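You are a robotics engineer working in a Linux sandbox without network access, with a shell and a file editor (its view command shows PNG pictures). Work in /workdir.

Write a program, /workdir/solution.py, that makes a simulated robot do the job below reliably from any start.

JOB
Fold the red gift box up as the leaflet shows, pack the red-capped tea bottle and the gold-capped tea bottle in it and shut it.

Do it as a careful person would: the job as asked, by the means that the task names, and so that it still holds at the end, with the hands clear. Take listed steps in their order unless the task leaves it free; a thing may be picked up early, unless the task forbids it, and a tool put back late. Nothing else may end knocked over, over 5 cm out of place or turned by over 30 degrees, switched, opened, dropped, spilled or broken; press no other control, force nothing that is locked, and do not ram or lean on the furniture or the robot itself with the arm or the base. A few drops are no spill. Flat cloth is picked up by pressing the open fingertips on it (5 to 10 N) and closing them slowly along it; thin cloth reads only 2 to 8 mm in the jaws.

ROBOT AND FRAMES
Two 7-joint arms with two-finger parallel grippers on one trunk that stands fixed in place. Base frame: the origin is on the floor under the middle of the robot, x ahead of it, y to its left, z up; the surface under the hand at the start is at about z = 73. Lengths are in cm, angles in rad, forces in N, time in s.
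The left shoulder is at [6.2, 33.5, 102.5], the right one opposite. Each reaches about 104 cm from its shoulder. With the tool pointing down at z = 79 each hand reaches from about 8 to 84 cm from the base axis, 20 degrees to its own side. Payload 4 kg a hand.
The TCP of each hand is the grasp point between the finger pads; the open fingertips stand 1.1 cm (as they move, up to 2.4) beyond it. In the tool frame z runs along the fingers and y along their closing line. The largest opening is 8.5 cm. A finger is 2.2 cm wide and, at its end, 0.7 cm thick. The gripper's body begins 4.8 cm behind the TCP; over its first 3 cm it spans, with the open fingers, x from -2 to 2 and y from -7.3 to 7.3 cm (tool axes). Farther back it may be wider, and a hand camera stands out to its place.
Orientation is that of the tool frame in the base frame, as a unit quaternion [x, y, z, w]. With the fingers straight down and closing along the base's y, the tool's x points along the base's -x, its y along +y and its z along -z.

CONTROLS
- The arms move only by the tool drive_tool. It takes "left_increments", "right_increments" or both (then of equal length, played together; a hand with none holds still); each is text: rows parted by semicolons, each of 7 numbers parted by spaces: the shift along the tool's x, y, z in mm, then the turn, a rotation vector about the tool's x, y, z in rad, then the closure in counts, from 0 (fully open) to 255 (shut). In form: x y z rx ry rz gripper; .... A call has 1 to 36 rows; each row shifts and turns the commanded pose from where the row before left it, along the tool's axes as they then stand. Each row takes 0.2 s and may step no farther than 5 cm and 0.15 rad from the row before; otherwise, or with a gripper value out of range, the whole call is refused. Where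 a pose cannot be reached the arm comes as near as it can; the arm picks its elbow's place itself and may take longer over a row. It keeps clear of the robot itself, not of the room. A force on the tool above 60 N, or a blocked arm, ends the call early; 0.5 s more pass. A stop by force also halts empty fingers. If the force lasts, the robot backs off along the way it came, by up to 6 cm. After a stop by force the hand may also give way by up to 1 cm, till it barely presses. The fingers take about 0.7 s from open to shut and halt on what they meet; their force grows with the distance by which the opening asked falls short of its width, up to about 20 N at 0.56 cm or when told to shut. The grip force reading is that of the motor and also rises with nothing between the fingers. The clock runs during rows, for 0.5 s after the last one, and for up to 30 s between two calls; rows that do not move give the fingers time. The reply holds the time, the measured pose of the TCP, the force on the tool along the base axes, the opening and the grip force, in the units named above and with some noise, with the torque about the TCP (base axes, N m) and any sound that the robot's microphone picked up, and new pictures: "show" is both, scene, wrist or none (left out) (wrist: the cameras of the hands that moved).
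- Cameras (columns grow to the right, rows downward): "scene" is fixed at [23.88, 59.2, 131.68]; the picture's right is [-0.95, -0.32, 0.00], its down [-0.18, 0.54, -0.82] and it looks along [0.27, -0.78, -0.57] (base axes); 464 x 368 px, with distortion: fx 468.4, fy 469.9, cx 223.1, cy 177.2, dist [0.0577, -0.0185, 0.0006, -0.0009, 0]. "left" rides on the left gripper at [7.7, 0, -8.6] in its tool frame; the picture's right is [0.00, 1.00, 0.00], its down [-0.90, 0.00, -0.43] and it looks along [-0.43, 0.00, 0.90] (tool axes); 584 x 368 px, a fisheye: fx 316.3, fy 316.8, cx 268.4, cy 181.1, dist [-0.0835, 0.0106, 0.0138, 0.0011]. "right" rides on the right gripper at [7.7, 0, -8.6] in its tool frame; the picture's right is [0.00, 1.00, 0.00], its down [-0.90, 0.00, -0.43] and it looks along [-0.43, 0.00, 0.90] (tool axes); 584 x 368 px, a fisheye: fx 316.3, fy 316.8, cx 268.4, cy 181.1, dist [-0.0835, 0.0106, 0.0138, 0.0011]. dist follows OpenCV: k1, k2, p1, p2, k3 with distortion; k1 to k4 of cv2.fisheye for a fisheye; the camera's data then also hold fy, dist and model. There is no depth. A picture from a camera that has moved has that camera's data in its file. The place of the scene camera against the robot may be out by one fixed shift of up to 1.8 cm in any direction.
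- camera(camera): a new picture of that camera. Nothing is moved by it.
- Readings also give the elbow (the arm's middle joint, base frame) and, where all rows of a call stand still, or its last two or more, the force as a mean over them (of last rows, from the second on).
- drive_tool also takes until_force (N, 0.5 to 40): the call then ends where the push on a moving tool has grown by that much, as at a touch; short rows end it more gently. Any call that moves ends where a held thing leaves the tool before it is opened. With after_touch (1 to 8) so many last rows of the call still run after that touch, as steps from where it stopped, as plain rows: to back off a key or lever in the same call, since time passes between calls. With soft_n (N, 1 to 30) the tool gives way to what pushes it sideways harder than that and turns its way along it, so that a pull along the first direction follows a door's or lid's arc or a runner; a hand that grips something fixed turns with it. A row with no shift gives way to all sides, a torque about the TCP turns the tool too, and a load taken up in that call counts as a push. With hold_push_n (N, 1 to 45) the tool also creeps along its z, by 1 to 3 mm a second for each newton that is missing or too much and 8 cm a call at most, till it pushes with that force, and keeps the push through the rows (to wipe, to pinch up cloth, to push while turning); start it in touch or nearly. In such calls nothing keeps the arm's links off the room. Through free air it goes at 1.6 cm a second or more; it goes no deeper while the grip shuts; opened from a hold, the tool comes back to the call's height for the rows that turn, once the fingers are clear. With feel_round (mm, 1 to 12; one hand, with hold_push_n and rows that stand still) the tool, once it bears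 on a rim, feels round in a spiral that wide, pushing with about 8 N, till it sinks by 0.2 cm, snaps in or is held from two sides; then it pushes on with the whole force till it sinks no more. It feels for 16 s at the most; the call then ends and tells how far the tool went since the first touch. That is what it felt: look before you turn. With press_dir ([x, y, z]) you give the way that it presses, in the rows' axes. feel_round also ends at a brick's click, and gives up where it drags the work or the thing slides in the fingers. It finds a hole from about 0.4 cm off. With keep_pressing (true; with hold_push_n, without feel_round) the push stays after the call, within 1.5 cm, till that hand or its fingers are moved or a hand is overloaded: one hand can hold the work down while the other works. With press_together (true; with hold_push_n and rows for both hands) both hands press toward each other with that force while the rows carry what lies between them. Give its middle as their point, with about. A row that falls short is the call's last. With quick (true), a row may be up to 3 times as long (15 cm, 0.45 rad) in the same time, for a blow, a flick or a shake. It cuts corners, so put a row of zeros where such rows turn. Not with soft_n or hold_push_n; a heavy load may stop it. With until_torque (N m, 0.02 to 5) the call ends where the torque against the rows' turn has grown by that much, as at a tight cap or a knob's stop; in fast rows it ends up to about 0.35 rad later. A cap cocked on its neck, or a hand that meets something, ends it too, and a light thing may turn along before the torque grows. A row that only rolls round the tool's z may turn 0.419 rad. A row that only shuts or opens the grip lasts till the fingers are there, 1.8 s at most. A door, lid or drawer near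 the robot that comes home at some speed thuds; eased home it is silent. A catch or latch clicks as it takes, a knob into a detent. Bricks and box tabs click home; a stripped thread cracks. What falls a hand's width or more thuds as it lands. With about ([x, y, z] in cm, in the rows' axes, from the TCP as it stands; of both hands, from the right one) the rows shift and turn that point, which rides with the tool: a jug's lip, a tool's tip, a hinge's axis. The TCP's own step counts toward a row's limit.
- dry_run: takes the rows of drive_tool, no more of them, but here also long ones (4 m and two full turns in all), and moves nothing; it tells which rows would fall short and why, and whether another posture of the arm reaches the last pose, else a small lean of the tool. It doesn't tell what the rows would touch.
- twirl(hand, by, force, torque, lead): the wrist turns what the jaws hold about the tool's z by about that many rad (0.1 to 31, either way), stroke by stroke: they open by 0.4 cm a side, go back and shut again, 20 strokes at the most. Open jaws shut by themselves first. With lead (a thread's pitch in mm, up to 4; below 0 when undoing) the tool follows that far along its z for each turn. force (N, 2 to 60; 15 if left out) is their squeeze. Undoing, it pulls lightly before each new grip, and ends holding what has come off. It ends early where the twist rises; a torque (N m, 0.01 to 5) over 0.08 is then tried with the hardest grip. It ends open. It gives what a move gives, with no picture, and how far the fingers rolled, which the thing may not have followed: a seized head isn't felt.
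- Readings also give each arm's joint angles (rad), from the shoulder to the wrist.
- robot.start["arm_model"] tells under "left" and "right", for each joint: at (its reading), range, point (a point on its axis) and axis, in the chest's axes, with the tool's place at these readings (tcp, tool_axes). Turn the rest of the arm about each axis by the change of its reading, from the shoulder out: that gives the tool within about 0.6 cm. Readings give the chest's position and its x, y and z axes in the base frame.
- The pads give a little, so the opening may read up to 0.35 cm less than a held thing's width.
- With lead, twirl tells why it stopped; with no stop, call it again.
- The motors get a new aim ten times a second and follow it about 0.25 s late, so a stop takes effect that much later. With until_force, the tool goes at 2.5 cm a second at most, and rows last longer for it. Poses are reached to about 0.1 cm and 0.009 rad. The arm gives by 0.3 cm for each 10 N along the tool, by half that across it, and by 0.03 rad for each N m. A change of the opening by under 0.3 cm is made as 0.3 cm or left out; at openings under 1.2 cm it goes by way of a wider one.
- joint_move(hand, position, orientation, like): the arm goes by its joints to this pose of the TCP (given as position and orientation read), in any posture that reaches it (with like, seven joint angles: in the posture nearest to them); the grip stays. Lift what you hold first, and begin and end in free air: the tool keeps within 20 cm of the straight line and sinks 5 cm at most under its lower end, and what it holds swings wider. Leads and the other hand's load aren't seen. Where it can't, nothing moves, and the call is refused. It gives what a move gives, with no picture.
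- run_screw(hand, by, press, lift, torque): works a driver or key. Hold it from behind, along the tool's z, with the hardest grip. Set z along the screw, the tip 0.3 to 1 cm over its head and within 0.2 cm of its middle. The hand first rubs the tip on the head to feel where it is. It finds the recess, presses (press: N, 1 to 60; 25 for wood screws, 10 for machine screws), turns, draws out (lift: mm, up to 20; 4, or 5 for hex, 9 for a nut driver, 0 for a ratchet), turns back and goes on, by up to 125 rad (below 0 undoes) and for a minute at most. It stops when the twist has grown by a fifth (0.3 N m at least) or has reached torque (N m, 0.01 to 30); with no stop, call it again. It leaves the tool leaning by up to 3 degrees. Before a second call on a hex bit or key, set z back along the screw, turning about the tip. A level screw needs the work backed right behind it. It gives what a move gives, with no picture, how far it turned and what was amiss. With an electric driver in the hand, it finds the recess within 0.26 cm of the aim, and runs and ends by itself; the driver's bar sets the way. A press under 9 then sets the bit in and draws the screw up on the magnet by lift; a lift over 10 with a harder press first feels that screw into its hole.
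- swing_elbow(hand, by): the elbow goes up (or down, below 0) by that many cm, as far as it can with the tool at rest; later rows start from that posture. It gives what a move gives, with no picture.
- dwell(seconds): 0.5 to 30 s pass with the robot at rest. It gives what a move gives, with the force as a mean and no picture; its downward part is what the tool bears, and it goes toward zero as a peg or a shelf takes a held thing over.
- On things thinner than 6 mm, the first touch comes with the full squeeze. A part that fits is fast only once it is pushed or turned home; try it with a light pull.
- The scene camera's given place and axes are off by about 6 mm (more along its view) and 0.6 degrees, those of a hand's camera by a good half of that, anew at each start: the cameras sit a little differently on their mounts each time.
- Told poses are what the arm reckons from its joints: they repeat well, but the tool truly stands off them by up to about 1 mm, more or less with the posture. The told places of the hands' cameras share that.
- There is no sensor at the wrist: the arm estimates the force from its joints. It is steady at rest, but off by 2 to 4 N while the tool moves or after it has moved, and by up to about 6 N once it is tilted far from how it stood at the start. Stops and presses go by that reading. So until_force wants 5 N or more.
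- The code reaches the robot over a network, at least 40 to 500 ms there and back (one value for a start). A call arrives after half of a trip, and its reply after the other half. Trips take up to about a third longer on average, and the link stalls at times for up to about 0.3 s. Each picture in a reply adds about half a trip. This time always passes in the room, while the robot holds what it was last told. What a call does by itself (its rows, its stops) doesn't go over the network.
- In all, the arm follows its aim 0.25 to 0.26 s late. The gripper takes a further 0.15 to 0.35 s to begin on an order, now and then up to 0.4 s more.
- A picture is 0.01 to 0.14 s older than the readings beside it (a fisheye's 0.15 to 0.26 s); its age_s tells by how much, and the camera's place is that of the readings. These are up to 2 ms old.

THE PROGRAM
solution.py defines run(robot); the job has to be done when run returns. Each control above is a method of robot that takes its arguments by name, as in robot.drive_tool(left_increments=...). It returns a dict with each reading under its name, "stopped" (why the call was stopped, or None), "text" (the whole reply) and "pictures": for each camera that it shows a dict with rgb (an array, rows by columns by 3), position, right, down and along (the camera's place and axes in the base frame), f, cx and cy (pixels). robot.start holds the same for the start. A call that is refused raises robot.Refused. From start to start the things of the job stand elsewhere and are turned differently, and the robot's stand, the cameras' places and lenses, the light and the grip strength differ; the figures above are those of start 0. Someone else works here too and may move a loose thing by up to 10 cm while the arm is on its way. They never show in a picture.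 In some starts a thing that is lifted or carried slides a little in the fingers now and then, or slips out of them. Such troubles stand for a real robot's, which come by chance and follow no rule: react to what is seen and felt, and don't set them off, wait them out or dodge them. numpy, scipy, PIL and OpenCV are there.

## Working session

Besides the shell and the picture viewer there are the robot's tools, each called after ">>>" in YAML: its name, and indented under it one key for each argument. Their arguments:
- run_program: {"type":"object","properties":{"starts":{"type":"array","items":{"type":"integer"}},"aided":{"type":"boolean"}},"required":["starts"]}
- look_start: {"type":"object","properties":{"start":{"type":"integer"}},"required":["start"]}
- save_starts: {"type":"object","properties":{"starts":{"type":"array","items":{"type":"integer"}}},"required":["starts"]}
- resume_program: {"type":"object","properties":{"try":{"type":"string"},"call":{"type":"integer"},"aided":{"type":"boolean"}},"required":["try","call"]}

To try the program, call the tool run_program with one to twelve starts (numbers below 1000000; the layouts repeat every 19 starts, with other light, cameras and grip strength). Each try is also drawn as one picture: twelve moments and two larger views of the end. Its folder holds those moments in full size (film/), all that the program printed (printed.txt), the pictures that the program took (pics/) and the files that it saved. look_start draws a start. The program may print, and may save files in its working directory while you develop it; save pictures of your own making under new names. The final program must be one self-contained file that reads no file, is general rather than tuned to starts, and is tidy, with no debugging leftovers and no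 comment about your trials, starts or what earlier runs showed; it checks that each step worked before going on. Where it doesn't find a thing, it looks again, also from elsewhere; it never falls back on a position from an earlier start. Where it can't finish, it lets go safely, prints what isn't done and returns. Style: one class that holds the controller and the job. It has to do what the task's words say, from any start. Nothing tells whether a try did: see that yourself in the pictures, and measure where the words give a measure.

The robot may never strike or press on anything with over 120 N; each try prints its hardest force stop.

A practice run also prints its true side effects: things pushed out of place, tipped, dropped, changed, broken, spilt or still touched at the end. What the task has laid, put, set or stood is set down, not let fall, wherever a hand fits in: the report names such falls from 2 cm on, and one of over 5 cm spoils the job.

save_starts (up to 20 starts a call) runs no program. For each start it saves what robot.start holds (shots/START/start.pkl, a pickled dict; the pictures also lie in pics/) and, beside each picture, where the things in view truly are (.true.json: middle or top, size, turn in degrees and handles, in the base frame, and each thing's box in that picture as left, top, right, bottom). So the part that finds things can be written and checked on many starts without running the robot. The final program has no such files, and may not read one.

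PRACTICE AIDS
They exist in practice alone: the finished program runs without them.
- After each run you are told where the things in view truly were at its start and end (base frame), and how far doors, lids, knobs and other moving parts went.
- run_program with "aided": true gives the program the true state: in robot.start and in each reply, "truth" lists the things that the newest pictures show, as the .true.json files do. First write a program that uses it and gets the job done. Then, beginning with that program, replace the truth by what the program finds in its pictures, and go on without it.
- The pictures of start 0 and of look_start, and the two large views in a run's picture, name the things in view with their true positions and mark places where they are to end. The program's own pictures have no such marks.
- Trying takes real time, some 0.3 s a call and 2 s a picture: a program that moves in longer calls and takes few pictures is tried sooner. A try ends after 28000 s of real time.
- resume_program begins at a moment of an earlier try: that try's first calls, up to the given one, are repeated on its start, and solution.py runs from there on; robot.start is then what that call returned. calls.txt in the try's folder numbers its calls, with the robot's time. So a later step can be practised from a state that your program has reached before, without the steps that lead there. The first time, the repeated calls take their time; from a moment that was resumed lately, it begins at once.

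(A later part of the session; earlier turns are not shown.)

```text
truly, at the start (base frame, cm): red gift box middle [46.3, 5.5, 73.1], turned -88.0 degrees; red-capped tea bottle middle [64.8, 30.3, 80.3], turned 122.0 degrees; red gift box inside top [46.7, 5.5, 73.3], turned -88.0 degrees; gold-capped tea bottle middle [43.6, -25.8, 80.3], turned -37.0 degrees; gold bottle cap middle [43.6, -25.8, 87.2], turned -37.0 degrees; red tasting sign middle [42.0, 67.0, 77.4], turned -90.0 degrees; red gift box right inner wall middle [46.9, -14.9, 73.1], turned to 0.0 degrees (shut 90.0, open 0.0); red gift box right wall top middle [46.8, -11.2, 73.1], turned to 0.0 degrees (shut 90.0, open 0.0); tap button middle [36.5, 68.7, 74.8], turned -90.0 degrees; red gift box right outer wall middle [46.6, -7.5, 73.1], turned to 0.0 degrees (shut 90.0, open 0.0); red gift box right back ear middle [56.5, -6.6, 73.1], turned to 0.0 degrees (shut 90.0, open 0.0); tap collar middle [36.8, 75.0, 74.5], turned -90.0 degrees; drying board middle [39.0, 75.5, 74.2], turned -90.0 degrees; ice tube middle [51.0, 66.5, 76.3], turned -90.0 degrees; red gift box right front ear middle [36.7, -7.1, 73.1], turned to -0.0 degrees (shut 90.0, open 0.0); red gift box right lid wing middle [66.7, -5.0, 73.1], turned to 0.0 degrees (shut 90.0, open 0.0)
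truly, at the end (base frame, cm): red gift box middle [51.2, -0.3, 73.1], turned -90.0 degrees; red gift box left wall top middle [51.2, 9.1, 79.9], turned to 88.2 degrees (shut 90.0, open 0.0); red gift box right wall top middle [51.1, -9.6, 79.8], turned to 90.5 degrees (shut 90.0, open 0.0); red gift box left lid wing middle [51.2, 8.3, 77.1], turned to 89.1 degrees (shut 90.0, open 0.0); red gift box left outer wall middle [51.3, 9.4, 76.5], turned to 89.6 degrees (shut 90.0, open 0.0); red gift box left inner wall middle [51.2, 8.7, 76.6], turned to 91.2 degrees (shut 90.0, open 0.0); red gift box right lid wing middle [51.1, -8.8, 77.1], turned to 89.1 degrees (shut 90.0, open 0.0); red gift box right outer wall middle [51.1, -9.9, 76.5], turned to 89.6 degrees (shut 90.0, open 0.0); red gift box right inner wall middle [51.1, -9.2, 76.5], turned to 88.9 degrees (shut 90.0, open 0.0); red gift box lid middle [51.2, -0.3, 79.6], turned to 90.9 degrees (shut 90.0, open 0.0); red gift box front wall middle [44.4, -0.2, 76.5], turned to 89.2 degrees (shut 90.0, open 0.0); red gift box back wall middle [57.8, -0.3, 76.5], turned to 91.1 degrees (shut 90.0, open 0.0)
truly, parts that move: red gift box right inner wall turns from 90 (shut) to 0 (open) degrees: 0 at the start, 0 to 151 on the way, 88.9 at the end; red gift box right wall top turns from 90 (shut) to 0 (open) degrees: 0 at the start, 0 to 92.1 on the way, 90.5 at the end; red gift box right outer wall turns from 90 (shut) to 0 (open) degrees: 0 at the start, 0 to 90.5 on the way, 89.6 at the end; red gift box right back ear turns from 90 (shut) to 0 (open) degrees: 0 at the start, -0.2 to 147.2 on the way, 89.6 at the end; red gift box right front ear turns from 90 (shut) to 0 (open) degrees: -0 at the start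, -0 to 147.4 on the way, 89.6 at the end; red gift box right lid wing turns from 90 (shut) to 0 (open) degrees: 0 at the start, -3.1 to 146.9 on the way, 89.1 at the end; red gift box left outer wall turns from 90 (shut) to 0 (open) degrees: 0 at the start, 0 to 90.5 on the way, 89.6 at the end; red gift box left wall top turns from 90 (shut) to 0 (open) degrees: 0 at the start, 0 to 89.6 on the way, 88.2 at the end
The box is folded up, packed with both bottles and shut.

start 1029: the program ran to its end; ended at 1108 s after 469 calls; force stops 0; side effects: none; picture: runs/105_start1029/film.png
truly, at the start (base frame, cm): red gift box middle [44.4, 3.2, 73.1], turned -121.0 degrees; red-capped tea bottle middle [58.1, 43.1, 80.3], turned -9.0 degrees; red gift box inside top [44.8, 2.9, 73.3], turned -121.0 degrees; gold-capped tea bottle middle [65.6, -23.6, 80.3], turned -139.0 degrees; red bottle cap middle [58.1, 43.1, 87.2], turned -9.0 degrees; yellow lane tag middle [50.5, -67.7, 75.7], turned -90.0 degrees; red gift box left front ear middle [42.4, 18.8, 73.1], turned to -0.0 degrees (shut 90.0, open 0.0); tag rack middle [50.5, -76.5, 73.9], turned -90.0 degrees; red gift box left inner wall middle [55.0, 20.5, 73.1], turned to 0.0 degrees (shut 90.0, open 0.0); red gift box left wall top middle [53.1, 17.4, 73.1], turned to 0.0 degrees (shut 90.0, open 0.0); red gift box left outer wall middle [51.2, 14.3, 73.1], turned to 0.0 degrees (shut 90.0, open 0.0); red gift box front wall middle [35.9, 8.4, 73.1], turned to 0.0 degrees (shut 90.0, open 0.0); red gift box left back ear middle [59.3, 8.5, 73.1], turned to 0.0 degrees (shut 90.0, open 0.0)
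truly, at the end (base frame, cm): red gift box left wall top middle [51.1, 9.1, 79.9], turned to 87.2 degrees (shut 90.0, open 0.0); red gift box right wall top middle [50.9, -9.6, 79.8], turned to 92.0 degrees (shut 90.0, open 0.0); red gift box left lid wing middle [51.1, 8.3, 77.1], turned to 89.1 degrees (shut 90.0, open 0.0); red gift box left outer wall middle [51.1, 9.4, 76.5], turned to 89.6 degrees (shut 90.0, open 0.0); red gift box left inner wall middle [51.1, 8.7, 76.6], turned to 92.2 degrees (shut 90.0, open 0.0); red gift box right lid wing middle [50.9, -8.8, 77.1], turned to 89.1 degrees (shut 90.0, open 0.0); red gift box right outer wall middle [50.9, -9.9, 76.5], turned to 89.6 degrees (shut 90.0, open 0.0); red gift box right inner wall middle [50.9, -9.2, 76.5], turned to 87.4 degrees (shut 90.0, open 0.0); red gift box lid middle [51.0, -0.3, 79.6], turned to 90.9 degrees (shut 90.0, open 0.0); red gift box front wall middle [44.3, -0.2, 76.5], turned to 89.2 degrees (shut 90.0, open 0.0); red gift box back wall middle [57.6, -0.3, 76.5], turned to 91.1 degrees (shut 90.0, open 0.0)
truly, parts that move: red gift box left front ear turns from 90 (shut) to 0 (open) degrees: -0 at the start, -0.8 to 151.3 on the way, 89.6 at the end; red gift box left inner wall turns from 90 (shut) to 0 (open) degrees: 0 at the start, 0 to 154.6 on the way, 92.2 at the end; red gift box left wall top turns from 90 (shut) to 0 (open) degrees: 0 at the start, 0 to 88.5 on the way, 87.2 at the end; red gift box left outer wall turns from 90 (shut) to 0 (open) degrees: 0 at the start, 0 to 90.5 on the way, 89.6 at the end; red gift box front wall turns from 90 (shut) to 0 (open) degrees: 0 at the start, 0 to 134.7 on the way, 89.2 at the end; red gift box left back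 ear turns from 90 (shut) to 0 (open) degrees: 0 at the start, -0.5 to 149.8 on the way, 89.6 at the end; red gift box back wall turns from 90 (shut) to 0 (open) degrees: -0 at the start, -0 to 134.6 on the way, 91.1 at the end; red gift box right front ear turns from 90 (shut) to 0 (open) degrees: -0 at the start, -0.8 to 148.9 on the way, 89.6 at the end
The box is folded up, packed with both bottles and shut.

start 1030: the program ran to its end; ended at 1167 s after 470 calls; force stops 0; side effects: none; picture: runs/105_start1030/film.png
truly, at the start (base frame, cm): red gift box middle [49.6, -1.2, 73.1], turned -45.0 degrees; red-capped tea bottle middle [39.3, 37.4, 80.3], turned 105.0 degrees; red gift box inside top [49.8, -0.9, 73.3], turned -45.0 degrees; gold-capped tea bottle middle [48.9, -31.0, 80.3], turned -44.0 degrees; gold bottle cap middle [48.9, -31.0, 87.2], turned -44.0 degrees; red bottle cap middle [39.3, 37.4, 87.2], turned 105.0 degrees; red gift box right front ear middle [51.2, -16.9, 73.1], turned to -0.0 degrees (shut 90.0, open 0.0); red gift box left lid wing middle [56.0, 20.8, 73.1], turned to 0.0 degrees (shut 90.0, open 0.0); red gift box left back ear middle [47.9, 14.5, 73.1], turned to 0.0 degrees (shut 90.0, open 0.0); red gift box right outer wall middle [58.7, -10.4, 73.1], turned to 0.0 degrees (shut 90.0, open 0.0); red gift box right wall top middle [61.3, -13.0, 73.1], turned to 0.0 degrees (shut 90.0, open 0.0); red gift box right inner wall middle [63.9, -15.6, 73.1], turned to 0.0 degrees (shut 90.0, open 0.0); red gift box front wall middle [42.4, -8.3, 73.1], turned to 0.0 degrees (shut 90.0, open 0.0); red gift box lid middle [63.7, 12.9, 73.1], turned to 0.0 degrees (shut 90.0, open 0.0); red gift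 box left wall top middle [37.8, 10.6, 73.1], turned to 0.0 degrees (shut 90.0, open 0.0); red gift box left outer wall middle [40.4, 8.0, 73.1], turned to 0.0 degrees (shut 90.0, open 0.0)
truly, at the end (base frame, cm): red gift box left wall top middle [51.5, 9.1, 79.8], turned to 92.8 degrees (shut 90.0, open 0.0); red gift box right wall top middle [50.9, -9.5, 79.9], turned to 90.4 degrees (shut 90.0, open 0.0); red gift box left lid wing middle [51.4, 8.4, 77.1], turned to 89.1 degrees (shut 90.0, open 0.0); red gift box left outer wall middle [51.5, 9.5, 76.5], turned to 89.6 degrees (shut 90.0, open 0.0); red gift box left inner wall middle [51.4, 8.8, 76.5], turned to 86.5 degrees (shut 90.0, open 0.0); red gift box right lid wing middle [50.9, -8.7, 77.1], turned to 89.1 degrees (shut 90.0, open 0.0); red gift box right outer wall middle [50.9, -9.8, 76.5], turned to 89.6 degrees (shut 90.0, open 0.0); red gift box right inner wall middle [50.9, -9.1, 76.5], turned to 89.0 degrees (shut 90.0, open 0.0); red gift box lid middle [51.2, -0.2, 79.6], turned to 90.9 degrees (shut 90.0, open 0.0); red gift box front wall middle [44.4, 0.0, 76.5], turned to 89.2 degrees (shut 90.0, open 0.0); red gift box back wall middle [57.8, -0.4, 76.5], turned to 91.1 degrees (shut 90.0, open 0.0)
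truly, parts that move: red gift box right front ear turns from 90 (shut) to 0 (open) degrees: -0 at the start, -0.3 to 149.9 on the way, 89.6 at the end; red gift box left lid wing turns from 90 (shut) to 0 (open) degrees: 0 at the start, 0 to 144.8 on the way, 89.1 at the end; red gift box left back ear turns from 90 (shut) to 0 (open) degrees: 0 at the start, -0.5 to 150.1 on the way, 89.6 at the end; red gift box right outer wall turns from 90 (shut) to 0 (open) degrees: 0 at the start, 0 to 90.5 on the way, 89.6 at the end; red gift box right wall top turns from 90 (shut) to 0 (open) degrees: 0 at the start, 0 to 92 on the way, 90.4 at the end; red gift box right inner wall turns from 90 (shut) to 0 (open) degrees: 0 at the start, 0 to 154.7 on the way, 89 at the end; red gift box front wall turns from 90 (shut) to 0 (open) degrees: 0 at the start, 0 to 134.3 on the way, 89.2 at the end; red gift box lid turns from 90 (shut) to 0 (open) degrees: 0 at the start, -108.4 to 90.9 on the way, 90.9 at the end
The box is folded up, packed with both bottles and shut.

start 1031: the program ran to its end; ended at 1254 s after 456 calls; force stops 0; side effects: none; picture: runs/105_start1031/film.png
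truly, at the start (base frame, cm): red gift box middle [44.6, -0.3, 73.1], turned -62.0 degrees; red-capped tea bottle middle [37.5, 29.9, 80.3], turned -120.0 degrees; red gift box inside top [45.0, -0.1, 73.3], turned -62.0 degrees; gold-capped tea bottle middle [44.8, -33.6, 80.3], turned 114.0 degrees; red bottle cap middle [37.5, 29.9, 87.2], turned -120.0 degrees; gold bottle cap middle [44.8, -33.6, 87.2], turned 114.0 degrees; red gift box left back ear middle [47.5, 15.2, 73.1], turned to 0.0 degrees (shut 90.0, open 0.0); red gift box left lid wing middle [57.0, 18.9, 73.1], turned to 0.0 degrees (shut 90.0, open 0.0); red gift box back wall middle [53.5, 4.5, 73.1], turned to -0.0 degrees (shut 90.0, open 0.0); red gift box lid middle [62.2, 9.2, 73.1], turned to -0.0 degrees (shut 90.0, open 0.0); red gift box left outer wall middle [38.4, 11.1, 73.1], turned to 0.0 degrees (shut 90.0, open 0.0); red gift box left wall top middle [36.7, 14.4, 73.1], turned to 0.0 degrees (shut 90.0, open 0.0); red gift box left inner wall middle [35.0, 17.6, 73.1], turned to 0.0 degrees (shut 90.0, open 0.0); red gift box tuck flap middle [70.5, 13.7, 73.1], turned to -0.0 degrees (shut 90.0, open 0.0); red gift box right front ear middle [41.7, -15.9, 73.1], turned to -0.0 degrees (shut 90.0, open 0.0); red gift box right lid wing middle [67.5, -0.5, 73.1], turned to 0.0 degrees (shut 90.0, open 0.0)
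truly, at the end (base frame, cm): red gift box left wall top middle [51.4, 9.0, 79.9], turned to 86.2 degrees (shut 90.0, open 0.0); red gift box right wall top middle [51.0, -9.7, 79.9], turned to 87.3 degrees (shut 90.0, open 0.0); red gift box left lid wing middle [51.4, 8.2, 77.1], turned to 89.1 degrees (shut 90.0, open 0.0); red gift box left outer wall middle [51.4, 9.3, 76.5], turned to 89.6 degrees (shut 90.0, open 0.0); red gift box left inner wall middle [51.4, 8.6, 76.6], turned to 93.1 degrees (shut 90.0, open 0.0); red gift box right lid wing middle [51.0, -8.9, 77.1], turned to 89.1 degrees (shut 90.0, open 0.0); red gift box right outer wall middle [51.0, -10.0, 76.5], turned to 89.6 degrees (shut 90.0, open 0.0); red gift box right inner wall middle [51.0, -9.3, 76.6], turned to 92.1 degrees (shut 90.0, open 0.0); red gift box lid middle [51.2, -0.4, 79.6], turned to 90.9 degrees (shut 90.0, open 0.0); red gift box front wall middle [44.5, -0.2, 76.5], turned to 89.2 degrees (shut 90.0, open 0.0); red gift box back wall middle [57.8, -0.5, 76.5], turned to 91.1 degrees (shut 90.0, open 0.0)
truly, parts that move: red gift box left back ear turns from 90 (shut) to 0 (open) degrees: 0 at the start, -0.2 to 150 on the way, 89.6 at the end; red gift box left lid wing turns from 90 (shut) to 0 (open) degrees: 0 at the start, 0 to 147.1 on the way, 89.1 at the end; red gift box back wall turns from 90 (shut) to 0 (open) degrees: -0 at the start, -0 to 134.3 on the way, 91.1 at the end; red gift box lid turns from 90 (shut) to 0 (open) degrees: -0 at the start, -108 to 90.9 on the way, 90.9 at the end; red gift box left outer wall turns from 90 (shut) to 0 (open) degrees: 0 at the start, 0 to 90.5 on the way, 89.6 at the end; red gift box left wall top turns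 from 90 (shut) to 0 (open) degrees: 0 at the start, 0 to 87.6 on the way, 86.2 at the end; red gift box left inner wall turns from 90 (shut) to 0 (open) degrees: 0 at the start, 0 to 154.7 on the way, 93.1 at the end; red gift box tuck flap turns from 90 (shut) to 0 (open) degrees: -0 at the start, -0 to 142.4 on the way, 88.8 at the end
The box is folded up, packed with both bottles and shut.

start 1045: the program ran to its end; ended at 1189 s after 467 calls; force stops 0; side effects: none; picture: runs/105_start1045/film.png
truly, at the start (base frame, cm): red gift box middle [31.9, -11.8, 73.1], turned -88.0 degrees; red-capped tea bottle middle [47.5, 17.4, 80.3], turned -165.0 degrees; red gift box inside top [32.3, -11.8, 73.3], turned -88.0 degrees; gold-capped tea bottle middle [58.3, -36.5, 80.3], turned 162.0 degrees; gold bottle cap middle [58.3, -36.5, 87.2], turned 162.0 degrees; red bottle cap middle [47.5, 17.4, 87.2], turned -165.0 degrees; red gift box left back ear middle [41.4, 0.9, 73.1], turned to 0.0 degrees (shut 90.0, open 0.0); red gift box left lid wing middle [51.6, 0.0, 73.1], turned to 0.0 degrees (shut 90.0, open 0.0); red gift box left wall top middle [31.3, 4.9, 73.1], turned to 0.0 degrees (shut 90.0, open 0.0); red gift box left outer wall middle [31.4, 1.2, 73.1], turned to 0.0 degrees (shut 90.0, open 0.0); red gift box left inner wall middle [31.1, 8.5, 73.1], turned to 0.0 degrees (shut 90.0, open 0.0); red gift box back wall middle [42.0, -11.4, 73.1], turned to -0.0 degrees (shut 90.0, open 0.0); red gift box lid middle [51.8, -11.1, 73.1], turned to -0.0 degrees (shut 90.0, open 0.0); red gift box tuck flap middle [61.4, -10.7, 73.1], turned to -0.0 degrees (shut 90.0, open 0.0); red gift box right lid wing middle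 [52.4, -22.1, 73.1], turned to 0.0 degrees (shut 90.0, open 0.0); red gift box left front ear middle [21.5, 0.1, 73.1], turned to -0.0 degrees (shut 90.0, open 0.0)
truly, at the end (base frame, cm): red gift box left wall top middle [50.7, 9.1, 79.9], turned to 88.2 degrees (shut 90.0, open 0.0); red gift box right wall top middle [50.1, -9.5, 79.9], turned to 86.2 degrees (shut 90.0, open 0.0); red gift box left lid wing middle [50.7, 8.4, 77.1], turned to 89.1 degrees (shut 90.0, open 0.0); red gift box left outer wall middle [50.7, 9.5, 76.5], turned to 89.6 degrees (shut 90.0, open 0.0); red gift box left inner wall middle [50.7, 8.8, 76.6], turned to 91.2 degrees (shut 90.0, open 0.0); red gift box right lid wing middle [50.1, -8.7, 77.1], turned to 89.1 degrees (shut 90.0, open 0.0); red gift box right outer wall middle [50.1, -9.8, 76.5], turned to 89.6 degrees (shut 90.0, open 0.0); red gift box right inner wall middle [50.1, -9.1, 76.6], turned to 93.2 degrees (shut 90.0, open 0.0); red gift box lid middle [50.4, -0.2, 79.6], turned to 90.9 degrees (shut 90.0, open 0.0); red gift box front wall middle [43.7, 0.0, 76.5], turned to 89.2 degrees (shut 90.0, open 0.0); red gift box back wall middle [57.0, -0.4, 76.5], turned to 91.1 degrees (shut 90.0, open 0.0); gift box leaflet middle [78.9, -8.3, 86.3], turned -88.0 degrees
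truly, parts that move: red gift box left back ear turns from 90 (shut) to 0 (open) degrees: 0 at the start, -0.6 to 151.4 on the way, 89.6 at the end; red gift box left lid wing turns from 90 (shut) to 0 (open) degrees: 0 at the start, 0 to 145.7 on the way, 89.1 at the end; red gift box left wall top turns from 90 (shut) to 0 (open) degrees: 0 at the start, 0 to 89.6 on the way, 88.2 at the end; red gift box left outer wall turns from 90 (shut) to 0 (open) degrees: 0 at the start, 0 to 90.5 on the way, 89.6 at the end; red gift box left inner wall turns from 90 (shut) to 0 (open) degrees: 0 at the start, 0 to 154.7 on the way, 91.2 at the end; red gift box back wall turns from 90 (shut) to 0 (open) degrees: -0 at the start, -0 to 134.7 on the way, 91.1 at the end; red gift box lid turns from 90 (shut) to 0 (open) degrees: -0 at the start, -108.2 to 90.9 on the way, 90.9 at the end; red gift box tuck flap turns from 90 (shut) to 0 (open) degrees: -0 at the start, -0.3 to 141.8 on the way, 88.7 at the end
The box is folded up, packed with both bottles and shut.

start 1046: the program ran to its end; ended at 1118 s after 457 calls; force stops 0; side effects: none; picture: runs/105_start1046/film.png
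truly, at the start (base frame, cm): red gift box middle [48.9, 3.2, 73.1], turned -178.0 degrees; red-capped tea bottle middle [57.6, 35.8, 80.3], turned 145.0 degrees; red gift box inside top [48.9, 2.8, 73.3], turned -178.0 degrees; gold-capped tea bottle middle [52.3, -40.4, 80.3], turned 162.0 degrees; red bottle cap middle [57.6, 35.8, 87.2], turned 145.0 degrees; red gift box front wall middle [48.6, 13.2, 73.1], turned to 0.0 degrees (shut 90.0, open 0.0); red gift box left front ear middle [60.9, 13.6, 73.1], turned to -0.0 degrees (shut 90.0, open 0.0); red gift box right front ear middle [36.3, 12.7, 73.1], turned to -0.0 degrees (shut 90.0, open 0.0); red gift box right lid wing middle [38.6, -17.2, 73.1], turned to 0.0 degrees (shut 90.0, open 0.0); red gift box lid middle [49.6, -16.7, 73.1], turned to 0.0 degrees (shut 90.0, open 0.0); gold bottle cap middle [52.3, -40.4, 87.2], turned 162.0 degrees; red gift box back wall middle [49.2, -6.8, 73.1], turned to -0.0 degrees (shut 90.0, open 0.0); red gift box left outer wall middle [61.9, 3.7, 73.1], turned to 0.0 degrees (shut 90.0, open 0.0); red gift box right back ear middle [36.9, -7.1, 73.1], turned to 0.0 degrees (shut 90.0, open 0.0); red gift box right outer wall middle [35.9, 2.8, 73.1], turned to 0.0 degrees (shut 90.0, open 0.0); red gift box left wall top middle [65.6, 3.8, 73.1], turned to 0.0 degrees (shut 90.0, open 0.0)
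truly, at the end (base frame, cm): red gift box left wall top middle [51.1, 9.1, 79.9], turned to 86.9 degrees (shut 90.0, open 0.0); red gift box right wall top middle [50.8, -9.5, 79.9], turned to 88.9 degrees (shut 90.0, open 0.0); red gift box left lid wing middle [51.0, 8.3, 77.1], turned to 89.1 degrees (shut 90.0, open 0.0); red gift box left outer wall middle [51.1, 9.4, 76.5], turned to 89.6 degrees (shut 90.0, open 0.0); red gift box left inner wall middle [51.1, 8.7, 76.6], turned to 92.4 degrees (shut 90.0, open 0.0); red gift box right lid wing middle [50.8, -8.7, 77.1], turned to 89.1 degrees (shut 90.0, open 0.0); red gift box right outer wall middle [50.8, -9.9, 76.5], turned to 89.6 degrees (shut 90.0, open 0.0); red gift box right inner wall middle [50.8, -9.2, 76.6], turned to 90.5 degrees (shut 90.0, open 0.0); red gift box lid middle [51.0, -0.2, 79.6], turned to 90.9 degrees (shut 90.0, open 0.0); red gift box front wall middle [44.2, -0.1, 76.5], turned to 89.2 degrees (shut 90.0, open 0.0); red gift box back wall middle [57.6, -0.3, 76.5], turned to 91.1 degrees (shut 90.0, open 0.0); gift box leaflet middle [84.1, 0.0, 86.3], turned -90.0 degrees
truly, parts that move: red gift box front wall turns from 90 (shut) to 0 (open) degrees: 0 at the start, 0 to 135.9 on the way, 89.2 at the end; red gift box left front ear turns from 90 (shut) to 0 (open) degrees: -0 at the start, -2.7 to 152.1 on the way, 89.6 at the end; red gift box right front ear turns from 90 (shut) to 0 (open) degrees: -0 at the start, -2.7 to 149.4 on the way, 89.6 at the end; red gift box right lid wing turns from 90 (shut) to 0 (open) degrees: 0 at the start, -2.8 to 147.2 on the way, 89.1 at the end; red gift box lid turns from 90 (shut) to 0 (open) degrees: 0 at the start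, -108.3 to 90.9 on the way, 90.9 at the end; red gift box back wall turns from 90 (shut) to 0 (open) degrees: -0 at the start, -0 to 134.6 on the way, 91.1 at the end; red gift box left outer wall turns from 90 (shut) to 0 (open) degrees: 0 at the start, 0 to 90.5 on the way, 89.6 at the end; red gift box right back ear turns from 90 (shut) to 0 (open) degrees: 0 at the start, -0.5 to 146.1 on the way, 89.6 at the end
The box is folded up, packed with both bottles and shut.

start 1047: the program ran to its end; ended at 1288 s after 468 calls; force stops 0; side effects: none; picture: runs/105_start1047/film.png
truly, at the start (base frame, cm): red gift box middle [46.3, 5.5, 73.1], turned -88.0 degrees; red-capped tea bottle middle [64.8, 30.3, 80.3], turned 122.0 degrees; red gift box inside top [46.7, 5.5, 73.3], turned -88.0 degrees; gold-capped tea bottle middle [43.6, -25.8, 80.3], turned -37.0 degrees; gold bottle cap middle [43.6, -25.8, 87.2], turned -37.0 degrees; red tasting sign middle [42.0, 67.0, 77.4], turned -90.0 degrees; tap button middle [36.5, 68.7, 74.8], turned -90.0 degrees; tap collar middle [36.8, 75.0, 74.5], turned -90.0 degrees; drying board middle [39.0, 75.5, 74.2], turned -90.0 degrees; red gift box right inner wall middle [46.9, -14.9, 73.1], turned to 0.0 degrees (shut 90.0, open 0.0); ice tube middle [51.0, 66.5, 76.3], turned -90.0 degrees; red gift box right wall top middle [46.8, -11.2, 73.1], turned to 0.0 degrees (shut 90.0, open 0.0); red gift box right outer wall middle [46.6, -7.5, 73.1], turned to 0.0 degrees (shut 90.0, open 0.0); red gift box right back ear middle [56.5, -6.6, 73.1], turned to 0.0 degrees (shut 90.0, open 0.0); tap plunger middle [36.8, 86.5, 76.7], turned -90.0 degrees; red gift box right front ear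 middle [36.7, -7.1, 73.1], turned to -0.0 degrees (shut 90.0, open 0.0)
truly, at the end (base frame, cm): red gift box left wall top middle [51.2, 8.9, 79.8], turned to 92.9 degrees (shut 90.0, open 0.0); red gift box right wall top middle [50.3, -9.7, 79.8], turned to 92.6 degrees (shut 90.0, open 0.0); red gift box left lid wing middle [51.1, 8.1, 77.1], turned to 89.1 degrees (shut 90.0, open 0.0); red gift box left outer wall middle [51.2, 9.2, 76.5], turned to 89.6 degrees (shut 90.0, open 0.0); red gift box left inner wall middle [51.2, 8.5, 76.5], turned to 86.5 degrees (shut 90.0, open 0.0); red gift box right lid wing middle [50.3, -9.0, 77.1], turned to 89.1 degrees (shut 90.0, open 0.0); red gift box right outer wall middle [50.3, -10.1, 76.5], turned to 89.6 degrees (shut 90.0, open 0.0); red gift box right inner wall middle [50.3, -9.4, 76.5], turned to 86.8 degrees (shut 90.0, open 0.0); red gift box lid middle [50.8, -0.4, 79.6], turned to 90.9 degrees (shut 90.0, open 0.0); red gift box front wall middle [44.0, -0.1, 76.5], turned to 89.2 degrees (shut 90.0, open 0.0); red gift box back wall middle [57.4, -0.7, 76.5], turned to 91.1 degrees (shut 90.0, open 0.0)
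truly, parts that move: red gift box right inner wall turns from 90 (shut) to 0 (open) degrees: 0 at the start, 0 to 154.7 on the way, 86.8 at the end; red gift box right wall top turns from 90 (shut) to 0 (open) degrees: 0 at the start, 0 to 94.2 on the way, 92.6 at the end; red gift box right outer wall turns from 90 (shut) to 0 (open) degrees: 0 at the start, 0 to 90.5 on the way, 89.6 at the end; red gift box right back ear turns from 90 (shut) to 0 (open) degrees: 0 at the start, -0.5 to 145.1 on the way, 89.6 at the end; red gift box right front ear turns from 90 (shut) to 0 (open) degrees: -0 at the start, -0 to 149.5 on the way, 89.6 at the end; red gift box left outer wall turns from 90 (shut) to 0 (open) degrees: 0 at the start, 0 to 90.5 on the way, 89.6 at the end; red gift box left wall top turns from 90 (shut) to 0 (open) degrees: 0 at the start, 0 to 92.9 on the way, 92.9 at the end; red gift box left front ear turns from 90 (shut) to 0 (open) degrees: -0 at the start, -0 to 152.3 on the way, 89.6 at the end
The box is folded up, packed with both bottles and shut.

start 1048: the program ran to its end; ended at 1382 s after 534 calls; force stops 2, the hardest at 68 N; side effects: none; picture: runs/105_start1048/film.png
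truly, at the start (base frame, cm): red gift box middle [44.4, 3.2, 73.1], turned -121.0 degrees; red-capped tea bottle middle [58.1, 43.1, 80.3], turned -9.0 degrees; red gift box inside top [44.8, 2.9, 73.3], turned -121.0 degrees; gold-capped tea bottle middle [65.6, -23.6, 80.3], turned -139.0 degrees; gold bottle cap middle [65.6, -23.6, 87.2], turned -139.0 degrees; red bottle cap middle [58.1, 43.1, 87.2], turned -9.0 degrees; red gift box right lid wing middle [55.9, -16.7, 73.1], turned to 0.0 degrees (shut 90.0, open 0.0); red gift box right back ear middle [46.5, -12.5, 73.1], turned to 0.0 degrees (shut 90.0, open 0.0); red gift box back wall middle [53.0, -2.1, 73.1], turned to -0.0 degrees (shut 90.0, open 0.0); red gift box lid middle [61.5, -7.2, 73.1], turned to -0.0 degrees (shut 90.0, open 0.0); red gift box right outer wall middle [37.7, -8.0, 73.1], turned to 0.0 degrees (shut 90.0, open 0.0); red gift box tuck flap middle [69.6, -12.1, 73.1], turned to -0.0 degrees (shut 90.0, open 0.0); red gift box right wall top middle [35.8, -11.1, 73.1], turned to 0.0 degrees (shut 90.0, open 0.0); red gift box left lid wing middle [67.3, 2.1, 73.1], turned to 0.0 degrees (shut 90.0, open 0.0); red gift box left front ear middle [42.4, 18.8, 73.1], turned to -0.0 degrees (shut 90.0, open 0.0); red gift box left back ear middle [59.3, 8.5, 73.1], turned to 0.0 degrees (shut 90.0, open 0.0)
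truly, at the end (base frame, cm): red gift box left wall top middle [52.8, 6.2, 79.8], turned to 92.9 degrees (shut 90.0, open 0.0); red gift box right wall top middle [49.8, -12.2, 79.9], turned to 90.0 degrees (shut 90.0, open 0.0); red gift box left lid wing middle [52.7, 5.4, 77.1], turned to 89.1 degrees (shut 90.0, open 0.0); red gift box left outer wall middle [52.9, 6.5, 76.5], turned to 89.6 degrees (shut 90.0, open 0.0); red gift box left inner wall middle [52.8, 5.8, 76.5], turned to 86.4 degrees (shut 90.0, open 0.0); red gift box right lid wing middle [49.9, -11.4, 77.1], turned to 89.1 degrees (shut 90.0, open 0.0); red gift box right outer wall middle [49.7, -12.5, 76.5], turned to 89.6 degrees (shut 90.0, open 0.0); red gift box lid middle [51.3, -3.0, 79.6], turned to 91.0 degrees (shut 90.0, open 0.0); red gift box right inner wall middle [49.8, -11.8, 76.5], turned to 89.4 degrees (shut 90.0, open 0.0); red gift box front wall middle [44.6, -1.9, 76.5], turned to 89.3 degrees (shut 90.0, open 0.0); red gift box back wall middle [57.8, -4.1, 76.5], turned to 91.1 degrees (shut 90.0, open 0.0)
truly, parts that move: red gift box right lid wing turns from 90 (shut) to 0 (open) degrees: 0 at the start, -3.1 to 147.4 on the way, 89.1 at the end; red gift box right back ear turns from 90 (shut) to 0 (open) degrees: 0 at the start, -0.4 to 146.3 on the way, 89.6 at the end; red gift box back wall turns from 90 (shut) to 0 (open) degrees: -0 at the start, -0 to 134.5 on the way, 91.1 at the end; red gift box lid turns from 90 (shut) to 0 (open) degrees: -0 at the start, -107.7 to 91 on the way, 91 at the end; red gift box right outer wall turns from 90 (shut) to 0 (open) degrees: 0 at the start, 0 to 90.5 on the way, 89.6 at the end; red gift box tuck flap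 turns from 90 (shut) to 0 (open) degrees: -0 at the start, -0 to 141.4 on the way, 88.7 at the end; red gift box right wall top turns from 90 (shut) to 0 (open) degrees: 0 at the start, 0 to 91.7 on the way, 90 at the end; red gift box left lid wing turns from 90 (shut) to 0 (open) degrees: 0 at the start, 0 to 145.4 on the way, 89.1 at the end
While trying to pack the red-capped bottle: stopped in row 5 (left hand): the held thing left the tool; the commanded pose is now the measured one.
While trying to pack the red-capped bottle: stopped in row 5 (left hand): the force on the tool passed its limit at 68 N (the readings are from after the stop); the commanded pose is now the measured one.
While trying to pack the red-capped bottle: stopped in row 5 (left hand): the force on the tool passed its limit at 68 N (the readings are from after the stop); the commanded pose is now the measured one.
While trying to pack the red-capped bottle: stopped in row 6 (left hand): the held thing left the tool; the commanded pose is now the measured one.
The box is folded up, packed with both bottles and shut.

start 1049: the program ran to its end; ended at 1079 s after 459 calls; force stops 0; side effects: none; picture: runs/105_start1049/film.png
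truly, at the start (base frame, cm): red gift box middle [49.6, -1.2, 73.1], turned -45.0 degrees; red-capped tea bottle middle [39.3, 37.4, 80.3], turned 105.0 degrees; red gift box inside top [49.8, -0.9, 73.3], turned -45.0 degrees; gold-capped tea bottle middle [48.9, -31.0, 80.3], turned -44.0 degrees; gold bottle cap middle [48.9, -31.0, 87.2], turned -44.0 degrees; red bottle cap middle [39.3, 37.4, 87.2], turned 105.0 degrees; red gift box left back ear middle [47.9, 14.5, 73.1], turned to 0.0 degrees (shut 90.0, open 0.0); red gift box left lid wing middle [56.0, 20.8, 73.1], turned to 0.0 degrees (shut 90.0, open 0.0); red gift box back wall middle [56.7, 5.9, 73.1], turned to -0.0 degrees (shut 90.0, open 0.0); red gift box lid middle [63.7, 12.9, 73.1], turned to 0.0 degrees (shut 90.0, open 0.0); red gift box left outer wall middle [40.4, 8.0, 73.1], turned to 0.0 degrees (shut 90.0, open 0.0); red gift box left wall top middle [37.8, 10.6, 73.1], turned to 0.0 degrees (shut 90.0, open 0.0); red gift box left inner wall middle [35.2, 13.2, 73.1], turned to 0.0 degrees (shut 90.0, open 0.0); red gift box tuck flap middle [70.5, 19.6, 73.1], turned to -0.0 degrees (shut 90.0, open 0.0); red gift box front wall middle [42.5, -8.3, 73.1], turned to 0.0 degrees (shut 90.0, open 0.0); red gift box right front ear middle [51.2, -16.9, 73.1], turned to -0.0 degrees (shut 90.0, open 0.0)
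truly, at the end (base frame, cm): red gift box left wall top middle [51.7, 8.9, 79.8], turned to 92.8 degrees (shut 90.0, open 0.0); red gift box right wall top middle [50.5, -9.7, 79.9], turned to 86.1 degrees (shut 90.0, open 0.0); red gift box left lid wing middle [51.6, 8.2, 77.1], turned to 89.1 degrees (shut 90.0, open 0.0); red gift box left outer wall middle [51.7, 9.3, 76.5], turned to 89.6 degrees (shut 90.0, open 0.0); red gift box left inner wall middle [51.6, 8.6, 76.5], turned to 86.6 degrees (shut 90.0, open 0.0); red gift box right lid wing middle [50.6, -8.9, 77.1], turned to 89.1 degrees (shut 90.0, open 0.0); red gift box right outer wall middle [50.5, -10.0, 76.5], turned to 89.6 degrees (shut 90.0, open 0.0); red gift box right inner wall middle [50.6, -9.3, 76.6], turned to 93.3 degrees (shut 90.0, open 0.0); red gift box lid middle [51.1, -0.4, 79.6], turned to 90.9 degrees (shut 90.0, open 0.0); red gift box front wall middle [44.4, 0.0, 76.5], turned to 89.3 degrees (shut 90.0, open 0.0); red gift box back wall middle [57.7, -0.7, 76.5], turned to 91.1 degrees (shut 90.0, open 0.0)
truly, parts that move: red gift box left back ear turns from 90 (shut) to 0 (open) degrees: 0 at the start, -0.3 to 150.9 on the way, 89.6 at the end; red gift box left lid wing turns from 90 (shut) to 0 (open) degrees: 0 at the start, 0 to 145.4 on the way, 89.1 at the end; red gift box back wall turns from 90 (shut) to 0 (open) degrees: -0 at the start, -0 to 134.4 on the way, 91.1 at the end; red gift box lid turns from 90 (shut) to 0 (open) degrees: 0 at the start, -107.7 to 90.9 on the way, 90.9 at the end; red gift box left outer wall turns from 90 (shut) to 0 (open) degrees: 0 at the start, 0 to 90.5 on the way, 89.6 at the end; red gift box left wall top turns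 from 90 (shut) to 0 (open) degrees: 0 at the start, 0 to 94.1 on the way, 92.8 at the end; red gift box left inner wall turns from 90 (shut) to 0 (open) degrees: 0 at the start, 0 to 154.6 on the way, 86.6 at the end; red gift box tuck flap turns from 90 (shut) to 0 (open) degrees: -0 at the start, -0.4 to 141.5 on the way, 88.7 at the end
The box is folded up, packed with both bottles and shut.
```

```bash
cd /workdir; cmp solution.py dev/final_v2.py && echo same; ls runs | grep '^105'; ls runs/105_start1048; cat runs/105_start1048/printed.txt | head -40
```

```text
same
105_start1025
105_start1026
105_start1027
105_start1028
105_start1029
105_start1030
105_start1031
105_start1045
105_start1046
105_start1047
105_start1048
105_start1049
calls.txt
film
film.png
pics
printed.txt
solution.py
While trying to pack the red-capped bottle: stopped in row 5 (left hand): the held thing left the tool; the commanded pose is now the measured one.
While trying to pack the red-capped bottle: stopped in row 5 (left hand): the force on the tool passed its limit at 68 N (the readings are from after the stop); the commanded pose is now the measured one.
While trying to pack the red-capped bottle: stopped in row 5 (left hand): the force on the tool passed its limit at 68 N (the readings are from after the stop); the commanded pose is now the measured one.
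While trying to pack the red-capped bottle: stopped in row 6 (left hand): the held thing left the tool; the commanded pose is now the measured one.
The box is folded up, packed with both bottles and shut.
```

```bash
cd /workdir; cat src/e_bottle.py
```

```text
    # ------------------------------------------------------------------ the bottles

    def bottle_hand(self, name):
        return 'left' if self.bottles[name][1] > 0 else 'right'

    def lying(self, name):
        return self.bottles[name][2] > 45

    def to_box(self, spot):
        return (spot[:2] - self.place[:2]) @ rot(Z, self.place[2])[:2, :2]

    def in_box(self, spot):
        return np.all(np.abs(self.to_box(spot)) < [8, 5.5])

    def holds(self, hand, width=CAP_WIDTH):
        return abs(self.opening(hand) - width) < .5

    def grip(self, hand, width=CAP_WIDTH):
        self.move(hand, gripping(self.goal[hand]))
        if not self.holds(hand, width):
            self.move(hand, gripping(self.goal[hand], width + 2))
            raise RuntimeError('the bottle is not between the fingers')

    def hover(self, hand, name, key):
        """Look at a bottle from a key over it, and follow it till it is seen twice in the same place."""
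        for _ in range(4):
            before = self.bottles[name]
            self.move(hand, key(), still=1, show='wrist', exact=False)
            if not self.find_bottle(name, self.views(), before, 13) or self.bottles[name][2] != before[2]:
                break
            if np.linalg.norm((self.bottles[name] - before)[:2]) < 1.5:
                return
        raise RuntimeError('the bottle is not as it was seen')

    def carry(self, name, spot, height=LOW):
        """Take a standing bottle by its cap to a spot and set it down by touch, as it may slide in the fingers."""
        hand = self.bottle_hand(name)
        distance = np.linalg.norm(self.bottles[name][:2] - SHOULDER[hand])
        turn = aim(-90, lean(np.clip(1.5 * (distance - 55), 0, 45), 1, 0))

        def over(spot, level, opening=0):
            floor = TABLE + BOARD * self.in_box(spot)
            return np.array([*spot[:2], floor + CAP_HEIGHT + .1 + level]) - .6 * turn[:, 2], turn, closure(opening)

        def bring(start, end):
            """Tells how high over the floor the hand came to rest."""
            self.move(hand, over(start, height), over(end, height), step=2.5, still=1, loaded=True)
            for level, step in ((LOW, .5), (0, .2)):
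                if not self.readings['stopped']:
                    self.move(hand, over(end, level), step=step, still=1, loaded=True, until_force=8)
            return (self.goal[hand][0] - over(end, 0)[0])[2]

        self.hover(hand, name, lambda: over(self.bottles[name], 12, OPEN))
        start = self.bottles[name]
        self.move(hand, over(start, 5, OPEN), over(start, 0, OPEN), still=1)
        self.grip(hand)
        if height > LOW:
            self.watch(OTHER[hand])
        try:
            gap = bring(start, spot)
            if gap > 3:
                raise RuntimeError('something is under the bottle')
        except RuntimeError:
            if self.holds(hand):
                bring(self.goal[hand][0] + .6 * turn[:, 2], start)
            raise
        if gap > height - .4:                                   # it has slid down, and its dragged foot trails behind
            self.move(hand, over(spot + 2.5 * unit(start[:2] - spot), gap), step=.5)
        self.move(hand, gripping(self.goal[hand], 6))
        self.move(hand, raised(self.goal[hand], 9))
        self.bottles[name] = np.array([*spot, 0, 0])

    def lay_down(self, name, v):
        """Tip a bottle that stands in the box over by its cap, till it lies along the box at v."""
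        spot = self.to_box(self.bottles[name])

        def at(angle, opening=0., back=0.):
            late = np.clip((angle - 45) / 45, 0, 1)
            cap = [np.interp(angle, [0, 50, 90], [spot[0], -6.2, BOTTLE_HEIGHT / 2 - CAP_HEIGHT]),
                   spot[1] + late * (v - spot[1]),
                   BOARD + np.interp(angle, [0, 10, 80, 90], [0, .4, .4, 0])
                   + CAP_HEIGHT * np.cos(np.radians(angle)) + BOTTLE_RADIUS * np.sin(np.radians(angle))]
            turn = rot(Y, -angle) @ rot(Z, -15 * np.sign(v) * late) @ np.column_stack([Z, Y, -X])
            return gripping(self.key(cap + turn[:, 2] * (1 - back), turn, CAP_WIDTH), opening)

        self.move('right', raised(at(0, 6, 8), 8), at(0, 6, 8))
        self.watch('left')
        self.move('right', at(0, 6), still=1)
        self.grip('right')
        self.move('right', *map(at, (*np.arange(7.5, 60, 7.5), *range(60, 91, 5))), step=1.2, turn=.1, still=1)
        self.move('right', at(90, 4.6), still=2)
        self.move('right', at(90, 4.6, 5), at(90, 4.6, 14), step=2)

    def stand_up(self, name):
        """Take a lying bottle round its middle, turn it upright in the air and set it down by touch at the side."""
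        hand, spot = self.bottle_hand(name), self.parking_spot(name)

        def over(level, opening=0):
            x, y, _, heading = self.bottles[name]
            turn = aim(heading - 90) @ rot(Y, -12)
            return np.array([x, y, TABLE + BOTTLE_RADIUS + level]), turn, closure(opening)

        def upright(level):
            return np.array([*spot, TABLE + BOTTLE_HEIGHT / 2 + level]), aim(-90, lean(78, 1, 0)), closure(0)

        self.hover(hand, name, lambda: over(14, OPEN))
        self.move(hand, over(0, OPEN), still=1, exact=False)
        self.grip(hand, 2 * BOTTLE_RADIUS)
        self.move(hand, over(10), upright(6), upright(2.5), step=2.5, still=1, exact=False, loaded=True)
        self.move(hand, upright(-2), step=.3, exact=False, loaded=True, until_force=8)
        self.move(hand, gripping(self.goal[hand], OPEN))
        self.move(hand, raised(self.goal[hand], 14))
```

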